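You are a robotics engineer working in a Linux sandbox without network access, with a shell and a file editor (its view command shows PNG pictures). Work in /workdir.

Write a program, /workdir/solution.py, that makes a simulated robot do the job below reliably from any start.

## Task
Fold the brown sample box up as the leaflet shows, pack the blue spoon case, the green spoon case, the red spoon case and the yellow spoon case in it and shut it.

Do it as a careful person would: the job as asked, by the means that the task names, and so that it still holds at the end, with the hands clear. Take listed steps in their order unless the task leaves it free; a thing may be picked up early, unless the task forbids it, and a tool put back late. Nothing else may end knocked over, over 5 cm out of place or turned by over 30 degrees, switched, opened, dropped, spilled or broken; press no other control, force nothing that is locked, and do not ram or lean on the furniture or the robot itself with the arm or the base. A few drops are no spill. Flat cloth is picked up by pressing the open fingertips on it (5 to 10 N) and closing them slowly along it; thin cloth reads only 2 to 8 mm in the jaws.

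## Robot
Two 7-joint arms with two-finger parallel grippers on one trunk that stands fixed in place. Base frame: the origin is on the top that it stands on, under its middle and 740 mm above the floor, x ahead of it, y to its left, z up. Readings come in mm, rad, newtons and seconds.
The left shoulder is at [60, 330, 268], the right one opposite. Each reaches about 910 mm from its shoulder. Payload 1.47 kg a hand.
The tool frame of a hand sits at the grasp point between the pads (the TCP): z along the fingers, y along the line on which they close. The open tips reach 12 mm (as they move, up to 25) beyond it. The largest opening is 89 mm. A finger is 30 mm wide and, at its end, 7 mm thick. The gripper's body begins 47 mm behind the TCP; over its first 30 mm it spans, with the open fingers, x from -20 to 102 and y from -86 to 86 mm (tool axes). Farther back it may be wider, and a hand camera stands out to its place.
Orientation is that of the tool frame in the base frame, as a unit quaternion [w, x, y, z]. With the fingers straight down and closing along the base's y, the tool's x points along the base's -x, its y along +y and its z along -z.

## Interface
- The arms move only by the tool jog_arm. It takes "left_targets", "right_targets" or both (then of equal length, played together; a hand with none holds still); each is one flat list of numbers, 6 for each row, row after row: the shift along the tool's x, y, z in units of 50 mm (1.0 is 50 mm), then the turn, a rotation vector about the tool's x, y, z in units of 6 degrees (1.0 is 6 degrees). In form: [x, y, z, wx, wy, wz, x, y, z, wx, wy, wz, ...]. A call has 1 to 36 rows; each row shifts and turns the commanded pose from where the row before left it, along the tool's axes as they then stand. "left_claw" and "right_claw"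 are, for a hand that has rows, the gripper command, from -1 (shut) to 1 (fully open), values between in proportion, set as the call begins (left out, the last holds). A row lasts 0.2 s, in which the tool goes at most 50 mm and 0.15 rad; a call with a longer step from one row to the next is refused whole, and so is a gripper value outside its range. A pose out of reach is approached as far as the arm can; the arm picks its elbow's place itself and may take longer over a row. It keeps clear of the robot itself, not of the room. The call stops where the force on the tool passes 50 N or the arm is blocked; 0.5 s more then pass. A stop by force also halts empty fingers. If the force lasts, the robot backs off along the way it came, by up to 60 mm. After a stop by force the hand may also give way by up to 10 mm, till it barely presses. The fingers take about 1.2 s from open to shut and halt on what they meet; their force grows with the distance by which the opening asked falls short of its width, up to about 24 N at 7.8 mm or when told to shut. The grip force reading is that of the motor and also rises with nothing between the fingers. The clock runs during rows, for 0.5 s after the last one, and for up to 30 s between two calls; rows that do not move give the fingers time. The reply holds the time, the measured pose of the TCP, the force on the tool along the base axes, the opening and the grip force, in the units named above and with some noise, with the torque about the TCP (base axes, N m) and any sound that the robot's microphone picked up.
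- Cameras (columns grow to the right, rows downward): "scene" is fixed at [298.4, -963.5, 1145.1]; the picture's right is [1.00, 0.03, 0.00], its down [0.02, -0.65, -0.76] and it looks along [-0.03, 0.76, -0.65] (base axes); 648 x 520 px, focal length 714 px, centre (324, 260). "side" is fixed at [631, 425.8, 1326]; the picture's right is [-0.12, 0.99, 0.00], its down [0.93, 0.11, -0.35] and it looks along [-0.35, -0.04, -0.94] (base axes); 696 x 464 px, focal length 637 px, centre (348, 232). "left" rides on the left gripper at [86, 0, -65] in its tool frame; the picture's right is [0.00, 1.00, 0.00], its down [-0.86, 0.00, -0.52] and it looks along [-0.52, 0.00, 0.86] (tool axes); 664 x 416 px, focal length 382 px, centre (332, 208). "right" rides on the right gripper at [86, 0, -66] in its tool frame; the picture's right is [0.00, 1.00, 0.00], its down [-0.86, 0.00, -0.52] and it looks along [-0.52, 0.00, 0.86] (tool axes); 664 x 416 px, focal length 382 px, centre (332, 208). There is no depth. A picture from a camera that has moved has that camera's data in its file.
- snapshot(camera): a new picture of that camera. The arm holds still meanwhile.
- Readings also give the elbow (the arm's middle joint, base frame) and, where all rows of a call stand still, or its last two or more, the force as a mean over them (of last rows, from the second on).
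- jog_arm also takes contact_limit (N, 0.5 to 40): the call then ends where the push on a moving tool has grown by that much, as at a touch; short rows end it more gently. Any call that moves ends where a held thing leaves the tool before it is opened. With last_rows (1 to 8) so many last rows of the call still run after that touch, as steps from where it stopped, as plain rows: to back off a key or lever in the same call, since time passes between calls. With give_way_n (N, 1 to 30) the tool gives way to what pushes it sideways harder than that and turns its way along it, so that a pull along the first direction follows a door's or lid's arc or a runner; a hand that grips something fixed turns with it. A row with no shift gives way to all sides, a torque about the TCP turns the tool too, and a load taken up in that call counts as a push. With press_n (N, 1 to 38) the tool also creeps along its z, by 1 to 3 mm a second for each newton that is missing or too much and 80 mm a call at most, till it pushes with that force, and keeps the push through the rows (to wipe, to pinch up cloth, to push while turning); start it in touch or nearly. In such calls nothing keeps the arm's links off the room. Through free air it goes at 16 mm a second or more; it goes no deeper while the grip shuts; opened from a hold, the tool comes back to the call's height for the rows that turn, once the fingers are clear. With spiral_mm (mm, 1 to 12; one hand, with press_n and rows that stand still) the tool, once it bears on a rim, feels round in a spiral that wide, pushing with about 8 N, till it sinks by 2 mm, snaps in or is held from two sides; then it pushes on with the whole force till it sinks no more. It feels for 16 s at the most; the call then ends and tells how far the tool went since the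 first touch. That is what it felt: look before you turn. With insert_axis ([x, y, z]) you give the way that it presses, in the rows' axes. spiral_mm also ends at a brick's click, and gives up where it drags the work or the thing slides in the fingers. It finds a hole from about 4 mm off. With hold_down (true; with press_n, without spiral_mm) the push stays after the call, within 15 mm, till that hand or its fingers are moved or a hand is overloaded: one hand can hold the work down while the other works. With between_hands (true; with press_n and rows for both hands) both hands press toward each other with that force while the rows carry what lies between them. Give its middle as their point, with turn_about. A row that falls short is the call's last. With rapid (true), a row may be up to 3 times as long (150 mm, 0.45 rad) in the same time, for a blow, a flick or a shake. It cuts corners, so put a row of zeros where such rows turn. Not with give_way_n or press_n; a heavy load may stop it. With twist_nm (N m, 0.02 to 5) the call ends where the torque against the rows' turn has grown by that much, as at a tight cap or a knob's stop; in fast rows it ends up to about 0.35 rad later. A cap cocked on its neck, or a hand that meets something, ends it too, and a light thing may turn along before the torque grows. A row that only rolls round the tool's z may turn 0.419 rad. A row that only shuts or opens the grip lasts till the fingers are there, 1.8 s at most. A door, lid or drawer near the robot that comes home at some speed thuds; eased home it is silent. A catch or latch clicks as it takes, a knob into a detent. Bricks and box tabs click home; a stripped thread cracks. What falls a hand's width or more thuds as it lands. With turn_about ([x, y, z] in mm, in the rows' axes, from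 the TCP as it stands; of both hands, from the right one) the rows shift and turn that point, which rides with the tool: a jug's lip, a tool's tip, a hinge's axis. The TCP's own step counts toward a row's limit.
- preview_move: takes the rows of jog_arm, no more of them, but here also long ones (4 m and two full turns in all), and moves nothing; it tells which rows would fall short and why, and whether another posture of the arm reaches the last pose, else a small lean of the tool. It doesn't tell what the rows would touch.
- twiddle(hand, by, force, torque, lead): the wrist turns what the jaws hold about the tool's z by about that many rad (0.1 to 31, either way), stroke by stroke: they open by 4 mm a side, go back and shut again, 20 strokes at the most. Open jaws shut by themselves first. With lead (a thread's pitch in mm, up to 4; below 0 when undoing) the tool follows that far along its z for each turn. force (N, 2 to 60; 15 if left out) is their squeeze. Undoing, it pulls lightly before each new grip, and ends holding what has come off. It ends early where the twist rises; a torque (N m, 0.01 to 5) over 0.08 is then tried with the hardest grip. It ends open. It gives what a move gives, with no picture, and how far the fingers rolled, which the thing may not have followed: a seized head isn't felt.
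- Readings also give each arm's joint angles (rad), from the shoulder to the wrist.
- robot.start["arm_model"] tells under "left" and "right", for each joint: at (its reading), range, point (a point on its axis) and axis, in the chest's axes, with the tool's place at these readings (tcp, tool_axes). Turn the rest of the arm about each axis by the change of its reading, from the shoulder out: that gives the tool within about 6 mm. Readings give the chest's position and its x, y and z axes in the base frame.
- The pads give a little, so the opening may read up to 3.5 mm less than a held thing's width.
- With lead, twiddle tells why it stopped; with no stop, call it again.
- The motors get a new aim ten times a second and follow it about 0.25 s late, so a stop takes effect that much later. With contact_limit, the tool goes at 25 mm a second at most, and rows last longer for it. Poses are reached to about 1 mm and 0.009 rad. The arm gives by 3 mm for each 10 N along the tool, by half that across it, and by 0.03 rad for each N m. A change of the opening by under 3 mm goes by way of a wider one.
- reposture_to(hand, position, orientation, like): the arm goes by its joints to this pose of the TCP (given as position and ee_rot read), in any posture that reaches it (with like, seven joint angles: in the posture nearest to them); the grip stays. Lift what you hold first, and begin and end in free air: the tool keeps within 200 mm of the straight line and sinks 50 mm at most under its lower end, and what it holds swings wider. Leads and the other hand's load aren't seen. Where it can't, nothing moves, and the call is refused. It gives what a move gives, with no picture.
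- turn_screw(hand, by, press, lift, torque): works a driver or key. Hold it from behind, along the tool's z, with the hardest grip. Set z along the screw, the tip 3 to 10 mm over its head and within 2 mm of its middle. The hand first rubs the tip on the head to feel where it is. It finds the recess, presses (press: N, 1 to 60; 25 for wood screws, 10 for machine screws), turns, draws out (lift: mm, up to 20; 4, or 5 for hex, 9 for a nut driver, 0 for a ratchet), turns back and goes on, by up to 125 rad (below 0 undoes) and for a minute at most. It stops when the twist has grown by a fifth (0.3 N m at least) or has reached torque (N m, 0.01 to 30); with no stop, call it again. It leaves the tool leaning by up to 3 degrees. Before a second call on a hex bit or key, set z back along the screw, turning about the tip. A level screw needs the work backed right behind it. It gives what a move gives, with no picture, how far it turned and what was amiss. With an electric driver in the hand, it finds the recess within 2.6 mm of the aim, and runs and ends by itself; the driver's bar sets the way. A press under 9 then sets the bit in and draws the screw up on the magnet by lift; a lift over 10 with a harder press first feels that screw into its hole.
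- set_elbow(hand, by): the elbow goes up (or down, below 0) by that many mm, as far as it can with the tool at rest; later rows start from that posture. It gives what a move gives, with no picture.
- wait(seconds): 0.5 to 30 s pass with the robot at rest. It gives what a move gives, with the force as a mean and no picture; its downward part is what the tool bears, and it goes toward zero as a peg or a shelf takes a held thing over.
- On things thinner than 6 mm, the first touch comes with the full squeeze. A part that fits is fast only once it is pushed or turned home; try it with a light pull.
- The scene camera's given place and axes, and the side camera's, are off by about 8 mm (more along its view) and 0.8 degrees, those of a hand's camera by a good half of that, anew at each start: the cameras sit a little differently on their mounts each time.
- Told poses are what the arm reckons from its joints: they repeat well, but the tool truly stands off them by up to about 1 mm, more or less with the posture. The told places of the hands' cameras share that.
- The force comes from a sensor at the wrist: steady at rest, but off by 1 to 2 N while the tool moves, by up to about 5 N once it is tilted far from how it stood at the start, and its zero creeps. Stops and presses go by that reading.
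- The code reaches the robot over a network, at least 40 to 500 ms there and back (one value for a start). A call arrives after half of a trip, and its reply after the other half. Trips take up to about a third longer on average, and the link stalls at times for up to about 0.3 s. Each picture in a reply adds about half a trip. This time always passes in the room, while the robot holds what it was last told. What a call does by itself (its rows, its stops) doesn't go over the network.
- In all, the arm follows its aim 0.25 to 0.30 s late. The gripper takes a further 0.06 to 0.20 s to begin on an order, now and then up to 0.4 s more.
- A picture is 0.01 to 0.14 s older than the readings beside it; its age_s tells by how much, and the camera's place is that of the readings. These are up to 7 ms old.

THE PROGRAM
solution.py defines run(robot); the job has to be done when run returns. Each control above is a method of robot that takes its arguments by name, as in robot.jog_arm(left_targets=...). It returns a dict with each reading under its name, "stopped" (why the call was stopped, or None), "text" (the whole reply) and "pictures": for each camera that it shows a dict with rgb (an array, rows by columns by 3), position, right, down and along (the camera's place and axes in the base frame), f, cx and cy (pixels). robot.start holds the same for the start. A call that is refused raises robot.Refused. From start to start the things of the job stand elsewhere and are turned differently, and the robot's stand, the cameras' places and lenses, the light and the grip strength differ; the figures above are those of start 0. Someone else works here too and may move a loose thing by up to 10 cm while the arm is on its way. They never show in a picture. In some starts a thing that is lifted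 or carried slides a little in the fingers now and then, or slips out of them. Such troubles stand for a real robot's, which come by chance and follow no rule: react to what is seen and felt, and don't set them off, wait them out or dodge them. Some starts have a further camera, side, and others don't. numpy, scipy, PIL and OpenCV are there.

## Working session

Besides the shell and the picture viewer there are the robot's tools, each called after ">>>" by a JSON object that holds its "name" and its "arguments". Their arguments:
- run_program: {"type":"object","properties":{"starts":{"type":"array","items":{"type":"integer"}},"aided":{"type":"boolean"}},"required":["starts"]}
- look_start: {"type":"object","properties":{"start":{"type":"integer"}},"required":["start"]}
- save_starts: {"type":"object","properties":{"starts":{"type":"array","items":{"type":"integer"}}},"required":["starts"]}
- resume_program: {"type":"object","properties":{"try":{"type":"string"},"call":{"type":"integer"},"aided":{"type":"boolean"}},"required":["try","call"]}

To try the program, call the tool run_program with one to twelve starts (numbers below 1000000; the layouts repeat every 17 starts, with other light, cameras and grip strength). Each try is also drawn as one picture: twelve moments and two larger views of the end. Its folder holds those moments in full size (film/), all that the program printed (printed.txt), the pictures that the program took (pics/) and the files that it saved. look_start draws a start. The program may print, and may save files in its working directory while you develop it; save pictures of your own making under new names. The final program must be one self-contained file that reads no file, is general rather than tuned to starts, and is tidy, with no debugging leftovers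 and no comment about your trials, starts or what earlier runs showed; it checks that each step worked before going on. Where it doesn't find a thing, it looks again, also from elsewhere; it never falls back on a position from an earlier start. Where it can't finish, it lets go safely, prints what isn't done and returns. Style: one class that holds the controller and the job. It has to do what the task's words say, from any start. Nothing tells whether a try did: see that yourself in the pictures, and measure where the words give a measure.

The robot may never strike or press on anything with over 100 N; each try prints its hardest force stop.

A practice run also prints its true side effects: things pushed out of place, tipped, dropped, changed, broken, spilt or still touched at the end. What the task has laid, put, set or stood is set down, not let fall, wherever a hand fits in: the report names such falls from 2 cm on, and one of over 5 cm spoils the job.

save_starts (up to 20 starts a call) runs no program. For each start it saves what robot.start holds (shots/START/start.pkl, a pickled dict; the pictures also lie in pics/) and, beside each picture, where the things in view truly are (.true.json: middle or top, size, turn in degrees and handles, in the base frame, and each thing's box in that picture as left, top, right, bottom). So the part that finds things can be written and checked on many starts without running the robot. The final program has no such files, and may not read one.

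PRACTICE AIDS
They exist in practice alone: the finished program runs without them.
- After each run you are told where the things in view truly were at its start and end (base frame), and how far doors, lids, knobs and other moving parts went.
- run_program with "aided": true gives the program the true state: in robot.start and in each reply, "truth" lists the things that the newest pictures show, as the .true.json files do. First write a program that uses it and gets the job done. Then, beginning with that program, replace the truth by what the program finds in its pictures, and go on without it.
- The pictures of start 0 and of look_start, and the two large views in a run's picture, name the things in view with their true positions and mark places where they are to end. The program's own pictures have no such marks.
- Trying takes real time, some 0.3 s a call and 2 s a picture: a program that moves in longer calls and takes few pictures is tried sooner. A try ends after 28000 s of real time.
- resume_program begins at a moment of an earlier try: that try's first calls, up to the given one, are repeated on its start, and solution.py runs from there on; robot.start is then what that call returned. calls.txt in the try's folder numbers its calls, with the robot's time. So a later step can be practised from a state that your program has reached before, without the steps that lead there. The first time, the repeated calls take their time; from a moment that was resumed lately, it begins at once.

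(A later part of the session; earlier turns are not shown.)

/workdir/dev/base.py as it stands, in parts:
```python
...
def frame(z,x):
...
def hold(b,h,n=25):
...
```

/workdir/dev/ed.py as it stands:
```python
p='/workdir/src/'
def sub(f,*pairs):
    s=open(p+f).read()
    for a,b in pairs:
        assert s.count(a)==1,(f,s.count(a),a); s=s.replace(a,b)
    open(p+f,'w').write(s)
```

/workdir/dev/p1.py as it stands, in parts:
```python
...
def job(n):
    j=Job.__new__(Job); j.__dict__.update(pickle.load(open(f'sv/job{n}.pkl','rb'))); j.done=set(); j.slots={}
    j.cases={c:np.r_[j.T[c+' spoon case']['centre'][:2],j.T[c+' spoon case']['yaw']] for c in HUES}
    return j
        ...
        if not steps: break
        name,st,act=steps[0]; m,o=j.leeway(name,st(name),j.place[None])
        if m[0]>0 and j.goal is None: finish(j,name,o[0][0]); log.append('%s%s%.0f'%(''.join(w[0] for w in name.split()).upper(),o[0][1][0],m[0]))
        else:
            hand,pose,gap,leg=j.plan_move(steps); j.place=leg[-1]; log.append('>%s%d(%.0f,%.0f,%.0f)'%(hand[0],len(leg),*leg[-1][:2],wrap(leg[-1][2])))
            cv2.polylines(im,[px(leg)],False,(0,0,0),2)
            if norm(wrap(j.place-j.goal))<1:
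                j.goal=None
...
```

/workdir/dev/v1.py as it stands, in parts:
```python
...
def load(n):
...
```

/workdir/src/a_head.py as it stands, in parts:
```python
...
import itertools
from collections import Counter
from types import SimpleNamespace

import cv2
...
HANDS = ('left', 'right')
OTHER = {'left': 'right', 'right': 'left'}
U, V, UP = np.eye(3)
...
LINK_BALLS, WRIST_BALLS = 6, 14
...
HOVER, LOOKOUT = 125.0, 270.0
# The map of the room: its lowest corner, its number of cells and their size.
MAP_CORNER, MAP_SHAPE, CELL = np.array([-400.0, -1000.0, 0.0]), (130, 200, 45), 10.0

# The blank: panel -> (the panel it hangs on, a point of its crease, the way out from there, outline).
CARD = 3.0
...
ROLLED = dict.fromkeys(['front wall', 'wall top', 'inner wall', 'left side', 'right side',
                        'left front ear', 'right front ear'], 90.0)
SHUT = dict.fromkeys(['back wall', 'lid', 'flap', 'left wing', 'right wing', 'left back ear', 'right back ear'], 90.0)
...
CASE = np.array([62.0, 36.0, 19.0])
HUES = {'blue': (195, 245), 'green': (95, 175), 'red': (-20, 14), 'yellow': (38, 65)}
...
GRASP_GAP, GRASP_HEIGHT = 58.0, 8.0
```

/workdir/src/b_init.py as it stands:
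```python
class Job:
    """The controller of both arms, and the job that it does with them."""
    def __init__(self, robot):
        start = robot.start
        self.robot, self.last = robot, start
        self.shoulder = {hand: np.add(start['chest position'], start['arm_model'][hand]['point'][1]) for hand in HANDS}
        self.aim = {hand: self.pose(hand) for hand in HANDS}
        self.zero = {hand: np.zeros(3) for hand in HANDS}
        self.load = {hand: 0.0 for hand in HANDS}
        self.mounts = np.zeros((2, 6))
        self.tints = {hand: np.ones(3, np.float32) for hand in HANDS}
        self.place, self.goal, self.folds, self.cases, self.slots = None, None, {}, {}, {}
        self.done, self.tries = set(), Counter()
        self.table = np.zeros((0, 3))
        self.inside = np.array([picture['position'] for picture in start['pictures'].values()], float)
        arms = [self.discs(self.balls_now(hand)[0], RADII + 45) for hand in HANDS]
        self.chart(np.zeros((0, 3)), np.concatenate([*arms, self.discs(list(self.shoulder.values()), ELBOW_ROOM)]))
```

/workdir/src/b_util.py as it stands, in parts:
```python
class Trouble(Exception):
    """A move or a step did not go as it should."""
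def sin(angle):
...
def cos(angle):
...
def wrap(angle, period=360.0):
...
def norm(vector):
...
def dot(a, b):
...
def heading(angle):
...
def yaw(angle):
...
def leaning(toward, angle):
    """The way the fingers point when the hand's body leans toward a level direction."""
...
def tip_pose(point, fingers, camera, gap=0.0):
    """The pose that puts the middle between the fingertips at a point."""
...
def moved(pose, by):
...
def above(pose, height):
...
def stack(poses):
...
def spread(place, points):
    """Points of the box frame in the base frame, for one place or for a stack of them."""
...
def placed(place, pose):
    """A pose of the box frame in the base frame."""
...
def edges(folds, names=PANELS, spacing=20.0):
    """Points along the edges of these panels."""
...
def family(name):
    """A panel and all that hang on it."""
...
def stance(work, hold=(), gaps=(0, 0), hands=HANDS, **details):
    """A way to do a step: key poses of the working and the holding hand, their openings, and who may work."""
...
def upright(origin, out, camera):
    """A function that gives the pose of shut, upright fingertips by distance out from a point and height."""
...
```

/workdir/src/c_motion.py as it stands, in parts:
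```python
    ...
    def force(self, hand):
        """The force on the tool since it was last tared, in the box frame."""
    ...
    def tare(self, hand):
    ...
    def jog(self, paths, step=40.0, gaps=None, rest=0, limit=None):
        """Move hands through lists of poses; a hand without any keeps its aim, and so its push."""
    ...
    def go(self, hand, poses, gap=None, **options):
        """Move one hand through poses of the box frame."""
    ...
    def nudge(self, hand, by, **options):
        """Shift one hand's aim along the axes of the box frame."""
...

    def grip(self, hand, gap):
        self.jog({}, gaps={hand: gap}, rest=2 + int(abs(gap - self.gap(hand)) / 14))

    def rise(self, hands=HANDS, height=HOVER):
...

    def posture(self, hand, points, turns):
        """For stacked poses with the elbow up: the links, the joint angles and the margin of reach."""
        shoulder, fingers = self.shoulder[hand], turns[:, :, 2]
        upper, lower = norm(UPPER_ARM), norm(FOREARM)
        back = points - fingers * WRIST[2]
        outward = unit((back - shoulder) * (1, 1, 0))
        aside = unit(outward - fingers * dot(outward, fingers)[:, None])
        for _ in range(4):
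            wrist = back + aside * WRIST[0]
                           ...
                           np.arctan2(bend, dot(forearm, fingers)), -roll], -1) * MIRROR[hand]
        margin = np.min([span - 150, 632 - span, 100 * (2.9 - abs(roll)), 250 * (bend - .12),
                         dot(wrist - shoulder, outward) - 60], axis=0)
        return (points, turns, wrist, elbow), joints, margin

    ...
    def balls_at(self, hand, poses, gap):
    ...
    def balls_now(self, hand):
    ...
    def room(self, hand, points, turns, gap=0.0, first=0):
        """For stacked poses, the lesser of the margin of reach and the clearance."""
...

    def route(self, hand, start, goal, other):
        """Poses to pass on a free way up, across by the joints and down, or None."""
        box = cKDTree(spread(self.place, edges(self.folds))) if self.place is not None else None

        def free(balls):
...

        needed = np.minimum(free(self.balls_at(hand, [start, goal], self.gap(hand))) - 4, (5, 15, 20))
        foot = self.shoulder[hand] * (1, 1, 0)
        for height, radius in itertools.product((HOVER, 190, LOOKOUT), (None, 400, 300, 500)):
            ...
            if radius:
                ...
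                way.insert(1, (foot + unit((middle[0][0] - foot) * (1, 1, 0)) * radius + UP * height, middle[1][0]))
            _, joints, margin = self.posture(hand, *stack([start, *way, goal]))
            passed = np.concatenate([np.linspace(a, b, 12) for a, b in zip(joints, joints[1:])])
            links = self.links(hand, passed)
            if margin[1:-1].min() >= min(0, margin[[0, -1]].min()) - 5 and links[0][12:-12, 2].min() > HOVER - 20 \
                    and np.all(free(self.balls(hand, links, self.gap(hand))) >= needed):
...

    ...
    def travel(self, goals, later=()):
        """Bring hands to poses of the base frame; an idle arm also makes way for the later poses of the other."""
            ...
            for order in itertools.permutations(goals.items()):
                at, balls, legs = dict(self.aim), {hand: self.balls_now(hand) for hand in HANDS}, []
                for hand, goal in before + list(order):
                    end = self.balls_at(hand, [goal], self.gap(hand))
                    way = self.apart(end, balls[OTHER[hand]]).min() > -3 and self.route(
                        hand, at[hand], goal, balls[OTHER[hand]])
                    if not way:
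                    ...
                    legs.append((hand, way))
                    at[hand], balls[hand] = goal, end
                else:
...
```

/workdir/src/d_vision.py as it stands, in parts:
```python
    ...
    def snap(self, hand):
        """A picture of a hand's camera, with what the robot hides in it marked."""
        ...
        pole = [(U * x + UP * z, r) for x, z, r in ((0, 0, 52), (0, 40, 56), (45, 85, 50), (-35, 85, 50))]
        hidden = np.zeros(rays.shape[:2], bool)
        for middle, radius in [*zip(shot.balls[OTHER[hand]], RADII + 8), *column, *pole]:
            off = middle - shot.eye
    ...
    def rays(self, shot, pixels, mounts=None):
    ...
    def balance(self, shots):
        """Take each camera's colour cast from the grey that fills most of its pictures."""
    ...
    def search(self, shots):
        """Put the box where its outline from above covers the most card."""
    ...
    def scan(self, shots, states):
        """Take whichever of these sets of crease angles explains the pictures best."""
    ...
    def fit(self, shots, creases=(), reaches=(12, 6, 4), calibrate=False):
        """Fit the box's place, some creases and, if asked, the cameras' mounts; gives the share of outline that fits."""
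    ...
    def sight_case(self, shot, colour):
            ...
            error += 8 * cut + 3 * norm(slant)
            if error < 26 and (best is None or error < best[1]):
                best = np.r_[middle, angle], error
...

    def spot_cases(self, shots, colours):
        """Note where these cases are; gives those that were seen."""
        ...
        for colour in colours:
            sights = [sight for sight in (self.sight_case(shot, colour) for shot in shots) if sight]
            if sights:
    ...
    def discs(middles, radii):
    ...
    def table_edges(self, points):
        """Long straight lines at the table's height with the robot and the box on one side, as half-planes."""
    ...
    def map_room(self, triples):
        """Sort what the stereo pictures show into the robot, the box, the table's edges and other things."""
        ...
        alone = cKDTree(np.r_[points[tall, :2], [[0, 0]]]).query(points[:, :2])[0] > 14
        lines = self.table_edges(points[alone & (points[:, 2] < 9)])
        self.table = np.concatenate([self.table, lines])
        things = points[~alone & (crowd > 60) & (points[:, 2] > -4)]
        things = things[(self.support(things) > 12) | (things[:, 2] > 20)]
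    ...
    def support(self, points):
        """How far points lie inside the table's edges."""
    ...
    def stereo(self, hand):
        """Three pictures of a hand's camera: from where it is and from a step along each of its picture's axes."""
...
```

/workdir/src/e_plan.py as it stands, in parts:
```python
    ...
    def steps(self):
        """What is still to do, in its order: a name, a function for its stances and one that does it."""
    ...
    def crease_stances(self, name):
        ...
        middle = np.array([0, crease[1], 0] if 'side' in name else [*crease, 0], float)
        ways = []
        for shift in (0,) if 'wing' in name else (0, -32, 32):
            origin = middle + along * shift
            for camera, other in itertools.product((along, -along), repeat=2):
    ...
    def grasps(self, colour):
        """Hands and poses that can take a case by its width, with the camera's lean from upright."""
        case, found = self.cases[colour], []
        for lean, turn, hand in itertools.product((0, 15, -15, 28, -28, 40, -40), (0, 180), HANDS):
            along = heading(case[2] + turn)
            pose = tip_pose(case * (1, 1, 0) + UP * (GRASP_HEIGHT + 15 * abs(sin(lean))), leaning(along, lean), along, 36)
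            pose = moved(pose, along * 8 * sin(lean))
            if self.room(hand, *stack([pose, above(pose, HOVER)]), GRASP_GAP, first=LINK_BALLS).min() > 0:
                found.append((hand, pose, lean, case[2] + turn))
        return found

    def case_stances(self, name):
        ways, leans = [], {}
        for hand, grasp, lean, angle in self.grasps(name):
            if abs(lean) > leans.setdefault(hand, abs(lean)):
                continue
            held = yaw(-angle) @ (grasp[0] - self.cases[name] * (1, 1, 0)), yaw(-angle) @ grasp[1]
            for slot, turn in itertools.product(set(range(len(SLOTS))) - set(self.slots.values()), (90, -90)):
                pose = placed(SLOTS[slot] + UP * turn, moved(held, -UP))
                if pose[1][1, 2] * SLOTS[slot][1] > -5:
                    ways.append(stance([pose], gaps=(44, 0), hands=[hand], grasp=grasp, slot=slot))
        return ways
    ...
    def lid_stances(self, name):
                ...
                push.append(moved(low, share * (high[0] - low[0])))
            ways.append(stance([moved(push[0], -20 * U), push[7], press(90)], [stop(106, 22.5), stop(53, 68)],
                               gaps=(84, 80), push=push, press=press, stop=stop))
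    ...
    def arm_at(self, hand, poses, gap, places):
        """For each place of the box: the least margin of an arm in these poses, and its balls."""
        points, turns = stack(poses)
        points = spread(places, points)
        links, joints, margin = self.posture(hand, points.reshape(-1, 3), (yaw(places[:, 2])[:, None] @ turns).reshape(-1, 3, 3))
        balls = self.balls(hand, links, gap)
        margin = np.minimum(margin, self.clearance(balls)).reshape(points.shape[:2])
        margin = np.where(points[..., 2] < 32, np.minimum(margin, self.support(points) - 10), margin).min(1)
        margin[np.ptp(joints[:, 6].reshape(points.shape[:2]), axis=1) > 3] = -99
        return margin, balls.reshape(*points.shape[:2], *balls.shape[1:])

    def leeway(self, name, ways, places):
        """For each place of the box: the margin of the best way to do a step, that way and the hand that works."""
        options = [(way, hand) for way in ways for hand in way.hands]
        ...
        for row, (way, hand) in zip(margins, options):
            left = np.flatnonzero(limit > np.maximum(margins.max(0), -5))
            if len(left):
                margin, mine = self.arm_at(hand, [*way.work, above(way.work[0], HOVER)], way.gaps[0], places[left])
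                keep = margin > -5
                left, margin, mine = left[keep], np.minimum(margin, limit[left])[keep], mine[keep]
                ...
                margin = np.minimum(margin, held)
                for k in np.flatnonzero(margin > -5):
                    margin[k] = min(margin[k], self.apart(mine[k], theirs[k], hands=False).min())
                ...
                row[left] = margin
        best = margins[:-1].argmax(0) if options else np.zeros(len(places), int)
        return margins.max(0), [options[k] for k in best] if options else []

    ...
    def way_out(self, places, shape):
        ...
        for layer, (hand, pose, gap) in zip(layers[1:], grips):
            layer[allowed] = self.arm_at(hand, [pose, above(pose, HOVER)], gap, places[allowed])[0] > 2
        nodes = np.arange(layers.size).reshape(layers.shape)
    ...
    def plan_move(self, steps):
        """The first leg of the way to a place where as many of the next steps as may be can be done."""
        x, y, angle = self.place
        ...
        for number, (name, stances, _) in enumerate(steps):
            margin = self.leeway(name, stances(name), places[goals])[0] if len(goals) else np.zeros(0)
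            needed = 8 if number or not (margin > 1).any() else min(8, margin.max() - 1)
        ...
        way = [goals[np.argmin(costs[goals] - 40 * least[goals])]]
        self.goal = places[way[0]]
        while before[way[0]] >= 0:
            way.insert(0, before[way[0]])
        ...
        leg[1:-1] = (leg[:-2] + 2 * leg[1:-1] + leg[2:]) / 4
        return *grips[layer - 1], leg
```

```bash
cd /workdir; cat > src/f_ops.py <<'E'

    def move_box(self, steps):
        """Slide the box, leg by leg, to a place that suits the next steps."""
        for _ in range(6):
            hand, pose, gap, leg, last = self.plan_move(steps)
            self.grip({hand: gap, OTHER[hand]: 0})
            self.travel({hand: placed(self.place, above(pose, HOVER))}, [placed(place, pose) for place in leg[::-2]])
            self.look([hand])
            pinched = 'front wall' in self.done
            if pinched:
                self.pinch(hand, pose, 6)
            else:
                self.press(hand, pose, 13)
            for first in range(1, len(leg), 3):
                pose = moved(pose, UP * (self.aim[hand][0] - pose[0]))
                self.jog({hand: [placed(place, pose) for place in leg[first:first + 3]]}, step=14)
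                self.place = leg[first:first + 3][-1]
                if norm(self.force(hand)[:2]) > 12:
                    raise Trouble('the box is stuck')
                if not pinched:
                    self.bear(hand, 13)
                if norm(self.posture(hand, *stack([self.aim[hand]]))[0][3][0] - self.last[hand + '_elbow']) > 130:
                    break
            last = last and norm(self.place - leg[-1]) < 1
            self.let_go()
            self.look([hand], reaches=(24, 12, 6, 4))
            if last:
                break

    # ------------------------------------------------------------------ touching the box

    def begin(self, way, hand):
        """Bring both hands over their first poses and make sure of the box's place."""
        self.grip(dict.fromkeys(HANDS, 0))
        self.travel({name: placed(self.place, above(poses[0], HOVER))
                     for name, poses in ((hand, way.work), (OTHER[hand], way.hold))})
        self.look(HANDS)

    def descend(self, hand, pose):
        """Come straight down to a pose, and stop at any touch on the way."""
        self.go(hand, [above(pose, self.aim[hand][0][2])])
        self.tare(hand)
        self.go(hand, [pose], step=5, limit=7)

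    def bear(self, hand, newtons):
        """Bring the downward push of a hand to about this force."""
        for _ in range(12):
            missing = newtons - self.force(hand)[2]
            if -8 < missing < 3:
                return
            self.nudge(hand, -UP * np.clip(missing / 12, -1, 1.5) - UP * .25 * np.sign(missing), step=.5)
        raise Trouble('the %s hand finds nothing to press on' % hand)

    def press(self, hand, pose, newtons):
        self.descend(hand, moved(pose, 7 * UP))
        self.go(hand, [moved(pose, UP)], step=1)
        self.bear(hand, newtons)

    def pinch(self, hand, pose, thickness):
        """Take hold of standing card that is at least this thick."""
        self.grip({hand: 24})
        self.descend(hand, pose)
        self.grip({hand: 0})
        if not thickness < self.gap(hand) < thickness + 8:
            raise Trouble('the %s hand has not got the card' % hand)

    def let_go(self, hands=HANDS):
        """Open a pinch, ease off a press and rise."""
        low = [hand for hand in hands if self.aim[hand][0][2] < HOVER - 1]
        self.grip({hand: 24 for hand in hands if 1 < self.gap(hand) < 18})
        if low:
            self.jog({hand: [moved(self.aim[hand], -10 * self.aim[hand][1][:, 2])] for hand in low}, step=5)
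            self.rise(low)

    def prise(self, hand, at, out, length, newtons, arcs):
        """Catch the edge of a flat panel by friction and bend it up, so that it stays a little off the table."""
        self.descend(hand, at(length + 12, 4))
        self.go(hand, [at(length + 12, -.6)], step=.8)
        for _ in range(3):
            if self.force(hand)[2] < 1:
                self.nudge(hand, -.6 * UP)
        self.nudge(hand, -6.5 * out, step=1)
        for _ in range(7):
            missing = newtons - self.force(hand) @ out
            if missing > 1.5:
                self.nudge(hand, -out * min(3, missing / 3), step=.5)
        angle = 0
        for arc in arcs:
            start, edge = self.aim[hand], [out * cos(a) + UP * sin(a) for a in np.linspace(angle, angle + arc, 6)]
            push = self.force(hand) @ edge[0]
            if push < 1.5:
                break
            inward = np.clip((newtons - push) / 4, -1.5, 1.5) * edge[0]
            self.jog({hand: [moved(start, yaw(self.place[2]) @ (length * (edge[k] - edge[0]) - inward * k / 5))
                             for k in range(1, 6)]})
            angle += arc
        self.nudge(hand, 10 * (out + UP))
        self.go(hand, [at(length + 14, 45)])

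    def settle(self, name, states, least):
        """Rise, see how a crease stands, and note its step as done if it is bent far enough."""
        self.let_go()
        self.look(HANDS, states)
        if self.folds[name] < least:
            raise Trouble('the %s stands at only %.0f degrees' % (name, self.folds[name]))
        self.done.add(name)

    # ------------------------------------------------------------------ the steps

    def crease(self, name, way, hand):
        """Lift a side, a wing or the flap and fold it right over, so that it springs back to upright."""
        at, length = way.at, way.length
        self.begin(way, hand)
        self.press(OTHER[hand], way.hold[0], 27)
        self.look([hand])
        if self.folds.get(name, 0) < 15:
            self.prise(hand, at, way.out, length, (14, 12, 16)[self.tries[name] % 3], (8, 10, 12))
        radius, last = (33, 171) if 'side' in name else (28, 168)
        under = 1 - length * sin(10)
        path = [at(length * cos(a) + 4.5, length * sin(a) + under) for a in np.linspace(10, 50, 8)]
        path += [at(length * cos(a) + 8, min(radius, length * sin(50) + under)) for a in (60, 70, 80)]
        path += [at(radius * cos(a) + 1.5 * sin(a) + 6.5 * min(1, (180 - a) / 30), 1.5 + radius * sin(a) - 1.5 * cos(a))
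                 for a in np.linspace(90, last, 10)]
        self.go(hand, [at(length + 14, 45), at(length + 14, 1), *path], step=6, rest=1)
        self.nudge(hand, 60 * UP, step=15)
        self.settle(name, [{**dict.fromkeys(family(name), -33.0 * (angle > 40)), name: angle}
                           for angle in (83, 0, 12, 30, 55)], 65)

    def tuck_ear(self, name, way, hand):
        """Sweep an ear round into the box, so that it springs back to square."""
        self.begin(way, hand)
        self.press(OTHER[hand], way.hold[0], 20)
        self.look([hand])
        self.descend(hand, way.path[0])
        self.go(hand, way.path[1:], rest=1)
        self.go(hand, way.path[-2:-10:-2])
        self.settle(name, [{name: angle} for angle in (80, -33, 0, 30)], 55)

    def roll_front(self, name, way, hand):
        """Stand the front wall up, roll its top over the ears and pinch the inner wall home."""
        at = way.at
        self.begin(way, hand)
        self.press(OTHER[hand], way.hold[0], 23)
        self.look([hand])
        if self.folds.get(name, 0) < 15:
            self.prise(hand, way.edge, U, 52, (12, 14, 11)[self.tries[name] % 3], (10, 12, 13, 15))
            self.go(hand, [at(149, 40)], gap=60, rest=4)
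            self.descend(hand, at(149, 1.5))
            self.go(hand, [at(135, 2), at(116, 8)], step=5)
            self.go(hand, [at(116, 14)], gap=0, rest=5)
            if self.gap(hand) < 1.5:
                raise Trouble('the inner wall did not lift')
            self.go(hand, [at(68 + 48 * cos(a), 14 + 47 * sin(a)) for a in range(10, 91, 10)], step=5)
            self.go(hand, [at(72, 70)], gap=40, rest=3)
            self.go(hand, [at(85, 110)])
            self.folds.update({'front wall': 25.0, 'wall top': 20.0, 'inner wall': 0.0})
        self.go(hand, [at(167, 110), at(167, 58)], gap=40)
        over = [at(90.5 + 33 * cos(a), 48.5 + 33 * sin(a)) for a in range(100, 161, 15)]
        self.go(hand, [at(127, 68), at(97, 78), *over], step=6)
        self.go(hand, [at(58, 50), at(56, 37), at(56, 24)], step=3)
        self.let_go([OTHER[hand]])
        self.go(hand, [at(56, 8)], step=2)
        self.go(hand, [at(63.5, 8)], gap=0, step=2, rest=5)
        if not 6 < self.gap(hand) < 12:
            raise Trouble('the front wall is %.0f mm thick' % self.gap(hand))
        self.folds.update(ROLLED)
        self.settle(name, [ROLLED, {'front wall': 45, 'wall top': 60, 'inner wall': 60}], 80)

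    def pack(self, colour, way, hand):
        """Take a case and set it down in its place in the box."""
        self.grip({hand: GRASP_GAP, OTHER[hand]: 0})
        self.travel({hand: self.approach(placed(way.case, way.held))})
        if not self.spot_cases([self.snap(hand)], [colour]):
            del self.cases[colour]
            raise Trouble('the %s case is not where it was' % colour)
        shift = self.cases[colour] - way.case
        shift[2] = wrap(shift[2], 180)
        if abs(shift).max() > 12:
            raise Trouble('the %s case has moved' % colour)
        grasp = placed(way.case + shift, way.held)
        self.jog({hand: [self.approach(grasp), moved(grasp, -30 * grasp[1][:, 2])]}, step=20)
        self.jog({hand: [grasp]}, step=5, limit=7)
        self.grip({hand: 0})
        del self.cases[colour]
        if not 14 < self.gap(hand) < 41:
            self.grip({hand: GRASP_GAP})
            raise Trouble('the %s case is not in the fingers' % colour)
        self.load[hand] = 12.0
        try:
            self.rise([hand])
            self.travel({hand: placed(self.place, above(way.work[0], HOVER))})
            self.look([hand])
            self.set_down(hand, placed(self.place, way.work[0]))
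        except Trouble:
            if self.gap(hand) > 10:
                self.rise([hand])
                self.travel({hand: above(grasp, HOVER)})
                self.set_down(hand, grasp)
            raise
        finally:
            self.load[hand] = 0.0
        self.rise([hand])
        self.spot_cases([self.snap(hand)], [colour], 26)
        self.slots[colour] = way.slot
        self.done.add(colour)

    def set_down(self, hand, pose):
        """Lower the held case till it stands, and open the fingers a little."""
        if self.gap(hand) < 10:
            raise Trouble('the case has slipped out')
        self.jog({hand: [above(pose, self.aim[hand][0][2])]})
        try:
            self.jog({hand: [moved(pose, -UP)]}, step=5, limit=6)
        except Trouble:
            if self.gap(hand) < 10 or self.aim[hand][0][2] > pose[0][2] + 12:
                raise
        self.grip({hand: self.gap(hand) + 8})

    def raise_back(self, name, way, hand):
        """Lift the lid by its flap, then push it up till the back wall stands, which creases both."""
        self.begin(way, hand)
        self.pinch(OTHER[hand], way.hold[0], 6)
        self.look([hand])
        if self.folds.get(name, 0) < 5:
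            self.pinch(hand, way.pinch[0], 1.5)
            self.go(hand, way.pinch[1:] + way.pinch[-2:3:-1], step=10)
            self.grip({hand: 30})
            self.jog({hand: [moved(self.aim[hand], -56 * self.aim[hand][1][:, 2])]})
            self.folds.update({'back wall': 7.0, 'lid': 8.0})
        self.go(hand, [above(way.work[2], 135)], gap=0)
        self.descend(hand, way.work[2])
        self.go(hand, way.push, step=10)
        self.go(hand, [moved(pose, -3 * U) for pose in way.push[-4:4:-2]])
        self.nudge(hand, -40 * U)
        self.settle(name, [{'back wall': angle, 'lid': angle} for angle in (25, 0, 8, 16, 34)], 18)

    def shut_lid(self, name, way, hand):
        """Push the lid over against a hand that stops the box, tuck the flap in with that hand and press the lid home."""
        other, press, stop = OTHER[hand], way.press, way.stop
        self.begin(way, hand)
        self.grip({hand: 84, other: 80})
        self.descend(other, way.hold[0])
        self.go(other, [stop(69, 33.5)], step=5)
        self.descend(hand, way.work[0])
        self.go(hand, way.push, step=10)
        self.go(hand, [press(55, -15), press(62, -5), press(68)], step=5)
        self.go(other, [stop(78, 35), stop(78, 68)], step=10)
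        self.go(other, [stop(53, 68)], step=3)
        self.go(hand, [press(76)], step=1.5, limit=12)
        self.go(other, [stop(80, 72), stop(90, 85)], step=8)
        for angle in (80, 84, 87, 89):
            self.go(hand, [press(angle)], step=1.5)
            if self.force(hand)[2] > 12:
                raise Trouble('the lid jams at %d degrees' % angle)
        self.bear(hand, 15)
        self.last = self.robot.wait(seconds=5)
        self.nudge(hand, 12 * UP - 2 * U, step=2)
        self.nudge(hand, 40 * UP - 20 * U, step=6)
        self.settle(name, [SHUT] + [{**SHUT, 'lid': angle} for angle in (80, 70, 55)]
                    + [{'back wall': angle, 'lid': angle} for angle in (25, 35, 45)], 84)
E
cat > src/g_job.py <<'E'

    # ------------------------------------------------------------------ the job

    def survey(self):
        """Look round the table, find the box and the cases, and map what else stands there."""
        self.grip(dict.fromkeys(HANDS, 0))
        triples = []
        for hand, gain in self.views(AREA):
            triples.append(self.stereo(hand))
            if gain < .05 or len(triples) > 7:
                break
        shots = [triple[0] for triple in triples]
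        self.balance(shots)
        if self.search(shots) < .4:
            self.find_box()
        self.fit(shots, reaches=(24, 12, 6))
        self.spot_cases(shots, HUES, 26)
        self.map_room(triples)
        self.map_room(triples + self.calibrate(shots))
        self.find_cases(set(HUES) - set(self.spot_cases(shots, HUES)))

    def calibrate(self, shots=()):
        """Find how each hand's camera sits from pictures of the box from several sides; gives those pictures."""
        outline = spread(self.place, edges(self.folds)) * (1, 1, 0)
        triples = [self.stereo(hand) for hand in HANDS
                   for _, gain in itertools.islice(self.views(outline, [hand], again=.5), 2) if gain > .25]
        own = [triple[0] for triple in triples]
        share = self.fit([*shots, *own], list(self.folds), (12, 12, 6, 4), calibrate=True)
        self.calibrated = len(own) == 4 and share > .6
        return triples

    def look(self, hands, states=({},), reaches=(12, 6, 4)):
        """Fit the box to new pictures, in the best of some states of its creases; raises if it has moved away."""
        shots, place = [self.snap(hand) for hand in hands], self.place
        self.scan(shots, states)
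        folds = dict(self.folds)
        loose = [name for name in folds if name not in ROLLED or 'front wall' not in self.done]
        if self.fit(shots, loose, reaches) < .5:
            self.place, self.folds = place, folds
            raise Trouble('the box is not where it was')

    def find_box(self):
        """Look for the box from where the hands are, then from elsewhere."""
        near = [] if self.place is None else [self.discs(spread(self.place, edges(self.folds, spacing=80)) * (1, 1, 0), 60)]
        shots = []
        for hand, _ in itertools.chain([(hand, 0) for hand in HANDS],
                                       *(itertools.islice(self.views(area), 5) for area in [*near, AREA])):
            shots.append(self.snap(hand))
            if len(shots) > 1 and self.search(shots[-4:]) > .5 and self.fit(shots[-4:], reaches=(24, 12, 6, 4)) > .6:
                return
        raise Trouble('the box is nowhere to be seen')

    def find_cases(self, colours):
        """Look for cases, first round the others and then all over the table."""
        near = [self.discs(np.array(list(self.cases.values())) * (1, 1, 0), 80)] if self.cases else []
        views = itertools.chain(*(itertools.islice(self.views(area), count) for area, count in zip([*near, AREA], (4, 9))))
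        while colours:
            hand, _ = next(views, (None, 0))
            if not hand:
                break
            colours = colours - set(self.spot_cases([self.snap(hand)], colours))
        if colours - set(self.cases):
            raise Trouble('a case is nowhere to be seen: ' + ', '.join(colours))

    def attempt(self, steps):
        """Do the next step in the way that has most room, or move the box where there is none."""
        name, stances, act = steps[0]
        self.find_cases(set(HUES) - set(self.cases) - self.done)
        for _ in range(3):
            margins, options = self.leeway(name, stances(name), self.place[None], enough=99)
            ranked = sorted((self.effort(*option) - 4 * min(margin, 20), number)
                            for number, (margin, option) in enumerate(zip(margins[:, 0], options)) if margin > 0)
            if ranked and not self.stuck:
                return act(name, *options[ranked[self.tries[name] // 2 % len(ranked)][1]])
            self.stuck = False
            self.move_box(steps)
            if not self.calibrated:
                self.calibrate()
        raise Trouble('the box does not come to a place where the %s can be reached' % name)

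    def effort(self, way, hand):
        """How far the arms have to turn to take up a stance."""
        return sum(5 * abs(self.posture(name, *stack([placed(self.place, poses[0])]))[1][0] - self.joints(name)).sum()
                   for name, poses in ((hand, way.work), (OTHER[hand], way.hold)) if poses)

    def withdraw(self):
        """Let go and rise, whatever the hands were doing."""
        for hands in (HANDS, HANDS[:1], HANDS[1:]):
            with suppress(Trouble):
                self.let_go(hands)

    def run(self):
        try:
            self.survey()
            while steps := self.steps():
                name = steps[0][0]
                try:
                    self.attempt(steps)
                except Trouble as trouble:
                    self.tries[name] += 1
                    if self.tries[name] > 7:
                        raise
                    print('Trying the %s again: %s.' % (name, trouble))
                    self.stuck = self.tries[name] % 4 == 0
                    self.withdraw()
                    try:
                        self.look(HANDS)
                    except Trouble:
                        self.find_box()
            print('The box is folded, packed and shut.')
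        except Trouble as trouble:
            print('Not done: %s (%s).' % (', '.join(step[0] for step in self.steps()), trouble))
        self.withdraw()
E
cat > src/h_run.py <<'E'


def run(robot):
    Job(robot).run()
E
python - <<'E'
import sys; sys.path.insert(0,'dev')
from ed import sub
sub('a_head.py',("from collections import Counter\n","from collections import Counter\nfrom contextlib import suppress\n"),
 ("np.array([-400.0, -1000.0, 0.0]), (130, 200, 45), 10.0\n","np.array([-400.0, -1000.0, 0.0]), (130, 200, 45), 10.0\nAREA = np.array([(x, y, 0) for x in range(0, 601, 50) for y in range(-650, 651, 50)], float)\n"))
sub('b_init.py',("self.place, self.goal, self.folds, self.cases, self.slots = None, None, {}, {}, {}","self.place, self.folds, self.cases, self.slots = None, {}, {}, {}"),
 ("self.done, self.tries = set(), Counter()","self.done, self.tries, self.calibrated, self.stuck = set(), Counter(), False, False"))
sub('c_motion.py',('''    def grip(self, hand, gap):
        self.jog({}, gaps={hand: gap}, rest=2 + int(abs(gap - self.gap(hand)) / 14))
''','''    def grip(self, gaps):
        """Open or shut hands and give the fingers time."""
        change = max((abs(gap - self.gap(hand)) for hand, gap in gaps.items()), default=0)
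        if change > 1:
            self.jog({}, gaps=gaps, rest=2 + int(change / 14))
'''),
('''    def posture(self, hand, points, turns):
        """For stacked poses with the elbow up: the links, the joint angles and the margin of reach."""''','''    def posture(self, hand, points, turns, passing=False):
        """For stacked poses with the elbow up: the links, the joint angles and the margin of reach.

        In poses that are only passed, the wrist may straighten: the arm then swings its elbow aside.
        """'''),
('''        margin = np.min([span - 150, 632 - span, 100 * (2.9 - abs(roll)), 250 * (bend - .12),
                         dot(wrist - shoulder, outward) - 60], axis=0)
''','''        wrist_margin = np.where(passing & (bend < .3), 99, np.minimum(100 * (2.9 - abs(roll)), 250 * (bend - .12)))
        margin = np.min([span - 150, 632 - span, dot(wrist - shoulder, outward) - 60, wrist_margin], axis=0)
'''),
('''    def route(self, hand, start, goal, other):
        """Poses to pass on a free way up, across by the joints and down, or None."""''','''    def route(self, hand, start, joints, goal, other):
        """Poses to pass on a free way up, across by the joints and down, or None."""'''),
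('''        needed = np.minimum(free(self.balls_at(hand, [start, goal], self.gap(hand))) - 4, (5, 15, 20))
''','''        ends = np.r_[self.balls(hand, self.links(hand, joints), self.gap(hand)), self.balls_at(hand, [goal], self.gap(hand))]
        needed = np.minimum(free(ends) - 4, (5, 15, 20))
'''),
('''            _, joints, margin = self.posture(hand, *stack([start, *way, goal]))
            passed = np.concatenate([np.linspace(a, b, 12) for a, b in zip(joints, joints[1:])])
''','''            _, stops, margin = self.posture(hand, *stack([start, *way, goal]))
            rise = stops[1] - stops[0]
            stops[:2] = joints, joints + rise * (abs(rise).max() < 1)
            passed = np.concatenate([np.linspace(a, b, 12) for a, b in zip(stops, stops[1:])])
'''),
("links[0][12:-12, 2].min() > HOVER - 20","links[0][12:-12, 2].min() > HOVER - 25"),
('''                at, balls, legs = dict(self.aim), {hand: self.balls_now(hand) for hand in HANDS}, []
''','''                at = {hand: (self.aim[hand], self.joints(hand)) for hand in HANDS}
                balls, legs = {hand: self.balls_now(hand) for hand in HANDS}, []
'''),("hand, at[hand], goal, balls[OTHER[hand]])","hand, *at[hand], goal, balls[OTHER[hand]])"),
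("at[hand], balls[hand] = goal, end","at[hand], balls[hand] = (goal, self.posture(hand, *stack([goal]))[1][0]), end"))
sub('e_plan.py',("[stop(106, 22.5), stop(53, 68)]","[stop(81, 33.5), stop(53, 68)]"),
('''        links, joints, margin = self.posture(hand, points.reshape(-1, 3), (yaw(places[:, 2])[:, None] @ turns).reshape(-1, 3, 3))
''','''        turns = (yaw(places[:, 2])[:, None] @ turns).reshape(-1, 3, 3)
        links, joints, margin = self.posture(hand, points.reshape(-1, 3), turns, np.tile(np.arange(len(poses)) > 1, len(places)))
'''),
('''        """For each place of the box: the least margin of an arm in these poses, and its balls."""
        points, turns = stack(poses)''','''        """For each place of the box: the least margin of an arm that comes down and passes these poses, and its balls."""
        poses = [above(poses[0], HOVER), *poses]
        points, turns = stack(poses)'''),
('''        margin[np.ptp(joints[:, 6].reshape(points.shape[:2]), axis=1) > 3] = -99
''','''        joints = joints.reshape(*points.shape[:2], 7)
        margin[np.any((abs(joints - joints[:, :1])[..., 6] > 3) & (joints[..., 5] > .3), axis=1)] = -99
'''),
('''    def leeway(self, name, ways, places):
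        """For each place of the box: the margin of the best way to do a step, that way and the hand that works."""''','''    def leeway(self, name, ways, places, enough=25):
        """The margin of each way and hand for a step at each place of the box, till one has enough; and those options."""'''),
("left = np.flatnonzero(limit > np.maximum(margins.max(0), -5))","left = np.flatnonzero((limit > 0) & (margins.max(0) < enough))"),
("[*way.work, above(way.work[0], HOVER)]","way.work"),("keep = margin > -5","keep = margin > 0"),("np.flatnonzero(margin > -5)","np.flatnonzero(margin > 0)"),
('''        best = margins[:-1].argmax(0) if options else np.zeros(len(places), int)
        return margins.max(0), [options[k] for k in best] if options else []''','''        return margins, options'''),
("self.arm_at(hand, [pose, above(pose, HOVER)], gap, places[allowed])","self.arm_at(hand, [pose], gap, places[allowed])"),
("self.leeway(name, stances(name), places[goals])[0] if len(goals) else np.zeros(0)","self.leeway(name, stances(name), places[goals])[0].max(0)"),
("        self.goal = places[way[0]]\n",""),
("return *grips[layer - 1], leg","return *grips[layer - 1], leg, len(leg) == len(way) - 2"),
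("The first leg of the way to a place where as many of the next steps as may be can be done.","The hand, its grip and the first leg of a way to where most of the next steps can be done, and if that is all."),
('''        """Hands and poses that can take a case by its width, with the camera's lean from upright."""
        case, found = self.cases[colour], []
        for lean, turn, hand in itertools.product((0, 15, -15, 28, -28, 40, -40), (0, 180), HANDS):
            along = heading(case[2] + turn)
            pose = tip_pose(case * (1, 1, 0) + UP * (GRASP_HEIGHT + 15 * abs(sin(lean))), leaning(along, lean), along, 36)
            pose = moved(pose, along * 8 * sin(lean))
            if self.room(hand, *stack([pose, above(pose, HOVER)]), GRASP_GAP, first=LINK_BALLS).min() > 0:
                found.append((hand, pose, lean, case[2] + turn))
        return found
''','''        """For each hand, the most upright ways to take a case by its width: the case's place and the pose in its frame."""
        found, leans = [], {}
        for lean, turn, hand in itertools.product((0, 15, -15, 28, -28, 40, -40), (0, 180), HANDS):
            case = self.cases[colour] + UP * turn
            held = tip_pose((-8 * sin(lean), 0, GRASP_HEIGHT + 15 * abs(sin(lean))), leaning(U, lean), U, CASE[1])
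            pose = placed(case, held)
            poses = [pose, self.approach(pose), above(pose, HOVER)]
            if self.room(hand, *stack(poses), GRASP_GAP, LINK_BALLS).min() > 0 and abs(lean) <= leans.setdefault(hand, abs(lean)):
                found.append((hand, case, held))
        return found

    @staticmethod
    def approach(grasp):
        return above(moved(grasp, -90 * grasp[1][:, 2]), HOVER)
'''),
('''        ways, leans = [], {}
        for hand, grasp, lean, angle in self.grasps(name):
            if abs(lean) > leans.setdefault(hand, abs(lean)):
                continue
            held = yaw(-angle) @ (grasp[0] - self.cases[name] * (1, 1, 0)), yaw(-angle) @ grasp[1]
''','''        ways = []
        for hand, case, held in self.grasps(name):
'''),("grasp=grasp, slot=slot","case=case, held=held, slot=slot"))
sub('d_vision.py',("    def spot_cases(self, shots, colours):","    def spot_cases(self, shots, colours, doubt=14):"),
("for shot in shots) if sight]","for shot in shots) if sight and sight[1] < doubt]"),
("if error < 26 and (best is None or error < best[1]):","if self.support(np.array(middle)) > 0 and (best is None or error < best[1]):"),
('''        lines = self.table_edges(points[alone & (points[:, 2] < 9)])
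        self.table = np.concatenate([self.table, lines])
''','''        self.table = self.table_edges(points[alone & (points[:, 2] < 9)])
'''),
("RADII + 8), *column, *pole]:","RADII + 8), *column, *pole, *held]:"),
('''        hidden = np.zeros(rays.shape[:2], bool)
''','''        held = [(self.pose(hand)[0] + 20 * self.pose(hand)[1][:, 2], 42)] * bool(self.load[hand])
        hidden = np.zeros(rays.shape[:2], bool)
'''))
E
cat > build.sh <<'E'
#!/bin/bash
cat src/a_head.py src/b_util.py src/b_init.py src/c_motion.py src/d_vision.py src/e_plan.py src/f_ops.py src/g_job.py ${@:-src/h_run.py} > solution.py
E
./build.sh
python - <<'E'
s=open('/workdir/dev/p1.py').read()
s=s.replace("j.slots={}\n","j.slots={}; j.goal=None\n")
s=s.replace("m,o=j.leeway(name,st(name),j.place[None])","M,O=j.leeway(name,st(name),j.place[None],99); m=M.max(0); o=[O[M[:,0].argmax()]] if O else []")
s=s.replace("hand,pose,gap,leg=j.plan_move(steps);","hand,pose,gap,leg,last=j.plan_move(steps); j.goal=1;").replace("if norm(wrap(j.place-j.goal))<1:","if last:")
open('/workdir/dev/p1.py','w').write(s)
E
python dev/p1.py 0 1 2 3 4 5 > v/a.txt & python dev/p1.py 6 7 8 9 10 11 > v/b.txt; wait; cat v/a.txt v/b.txt
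```

```text
0 >r10(270,-94,52) LSr17 RSl40 LFEr24 LBEr14 RFEl40 RBEl10 >l15(270,-244,-78) FWr12 LWr11 RWl21 Fl22 Bl40 Gl40 >l5(270,-144,-98) Rr29 there is no place for the box where the yellow can be reached 14s
1 >r12(249,-16,60) LSr23 RSl24 LFEr21 LBEr21 RFEl20 >r10(249,209,80) RBEr9 FWl14 LWl9 >r3(299,184,90) RWl22 Fr22 Bl40 Gl40 Rl38 Yl7 there is no place for the box where the back wall can be reached 18s
2 >r19(177,54,-75) >r7(252,179,-35) LSr39 RSl17 LFEr40 LBEr18 RFEl22 >r7(252,104,-95) RBEl23 FWr29 >l16(252,-271,-85) LWl11 RWl9 Fl22 Br23 Gr13 >l6(252,-146,-85) Rr30 >r3(252,-96,-85) Yr31 there is no place for the box where the back wall can be reached 33s
3 >r4(240,-91,48) LSr20 RSl23 LFEr18 >r5(290,-41,78) LBEr40 RFEl40 RBEr10 FWl8 >r3(315,-16,68) LWr15 RWl17 >r4(315,-16,88) Fr22 Br23 Gr23 Rr23 Yr23 there is no place for the box where the back wall can be reached 19s
4 >r3(203,77,-1) LSr18 >r13(253,-98,89) RSl15 LFEl28 LBEr27 >r6(253,2,89) RFEl18 RBEr11 FWl8 >r3(253,27,69) LWr13 >r4(253,102,89) RWl16 Fr21 Br37 Gr37 there is no place for the box where the red can be reached 21s
5 >r4(240,-113,48) LSr26 RSl22 LFEr24 >r3(265,-63,68) LBEr40 RFEl40 RBEl13 >l17(290,-238,-92) FWr26 LWr25 >l3(290,-213,-72) RWl20 Fl22 Bl40 Gr40 Rr40 Yl40 there is no place for the box where the back wall can be reached 18s
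6 >r7(239,-51,53) LSr20 RSl18 LFEr18 LBEr15 RFEl40 >r5(314,-26,83) RBEr13 FWl14 >r4(289,24,73) LWr11 RWl12 >r3(289,24,93) Fr22 Br40 Gr40 Rl40 Yr40 there is no place for the box where the back wall can be reached 18s
7 >r7(254,-91,57) LSr23 RSl15 LFEr25 LBEr11 RFEl40 RBEl10 >l16(279,-266,-93) FWr21 LWr25 >l4(279,-191,-73) RWl19 Fl22 Bl40 Gr40 Rr40 Yl40 there is no place for the box where the back wall can be reached 14s
8 >r10(114,38,-86) >r11(239,238,-26) LSr35 RSl9 LFEr35 LBEr9 RFEl18 >r8(214,113,-96) RBEl24 FWr1 >r24(214,88,84) LWl18 >r4(139,138,114) RWr9 >r5(239,188,74) Fr22 Br40 Gr40 Rr40 Yr40 there is no place for the box where the back wall can be reached 30s
9 >l11(182,-68,-99) >r10(207,157,-39) LSr10 RSl9 LFEr24 >r10(232,-18,-99) LBEl10 RFEr27 RBEr11 >r4(257,57,-89) FWr27 >r23(157,132,111) LWl9 RWr10 >r4(232,157,81) Fr22 Br40 Gr40 Rr40 Yr40 there is no place for the box where the back wall can be reached 26s
10 >r4(239,-47,52) LSr17 RSl20 LFEr15 LBEr15 RFEl32 >r4(289,-22,82) RBEr25 FWl21 >l18(239,-97,-88) LWr9 RWr14 Fl12 Br40 Gl40 Rr40 Yr40 there is no place for the box where the back wall can be reached 15s
11 LSr22 >r9(272,-66,84) RSl18 LFEl30 LBEr33 RFEl20 >r19(297,-116,-86) RBEl19 FWr12 LWl20 >r2(272,-141,-76) RWl19 Fl22 Br40 Gr40 Rl40 Yl40 there is no place for the box where the back wall can be reached 17s
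```

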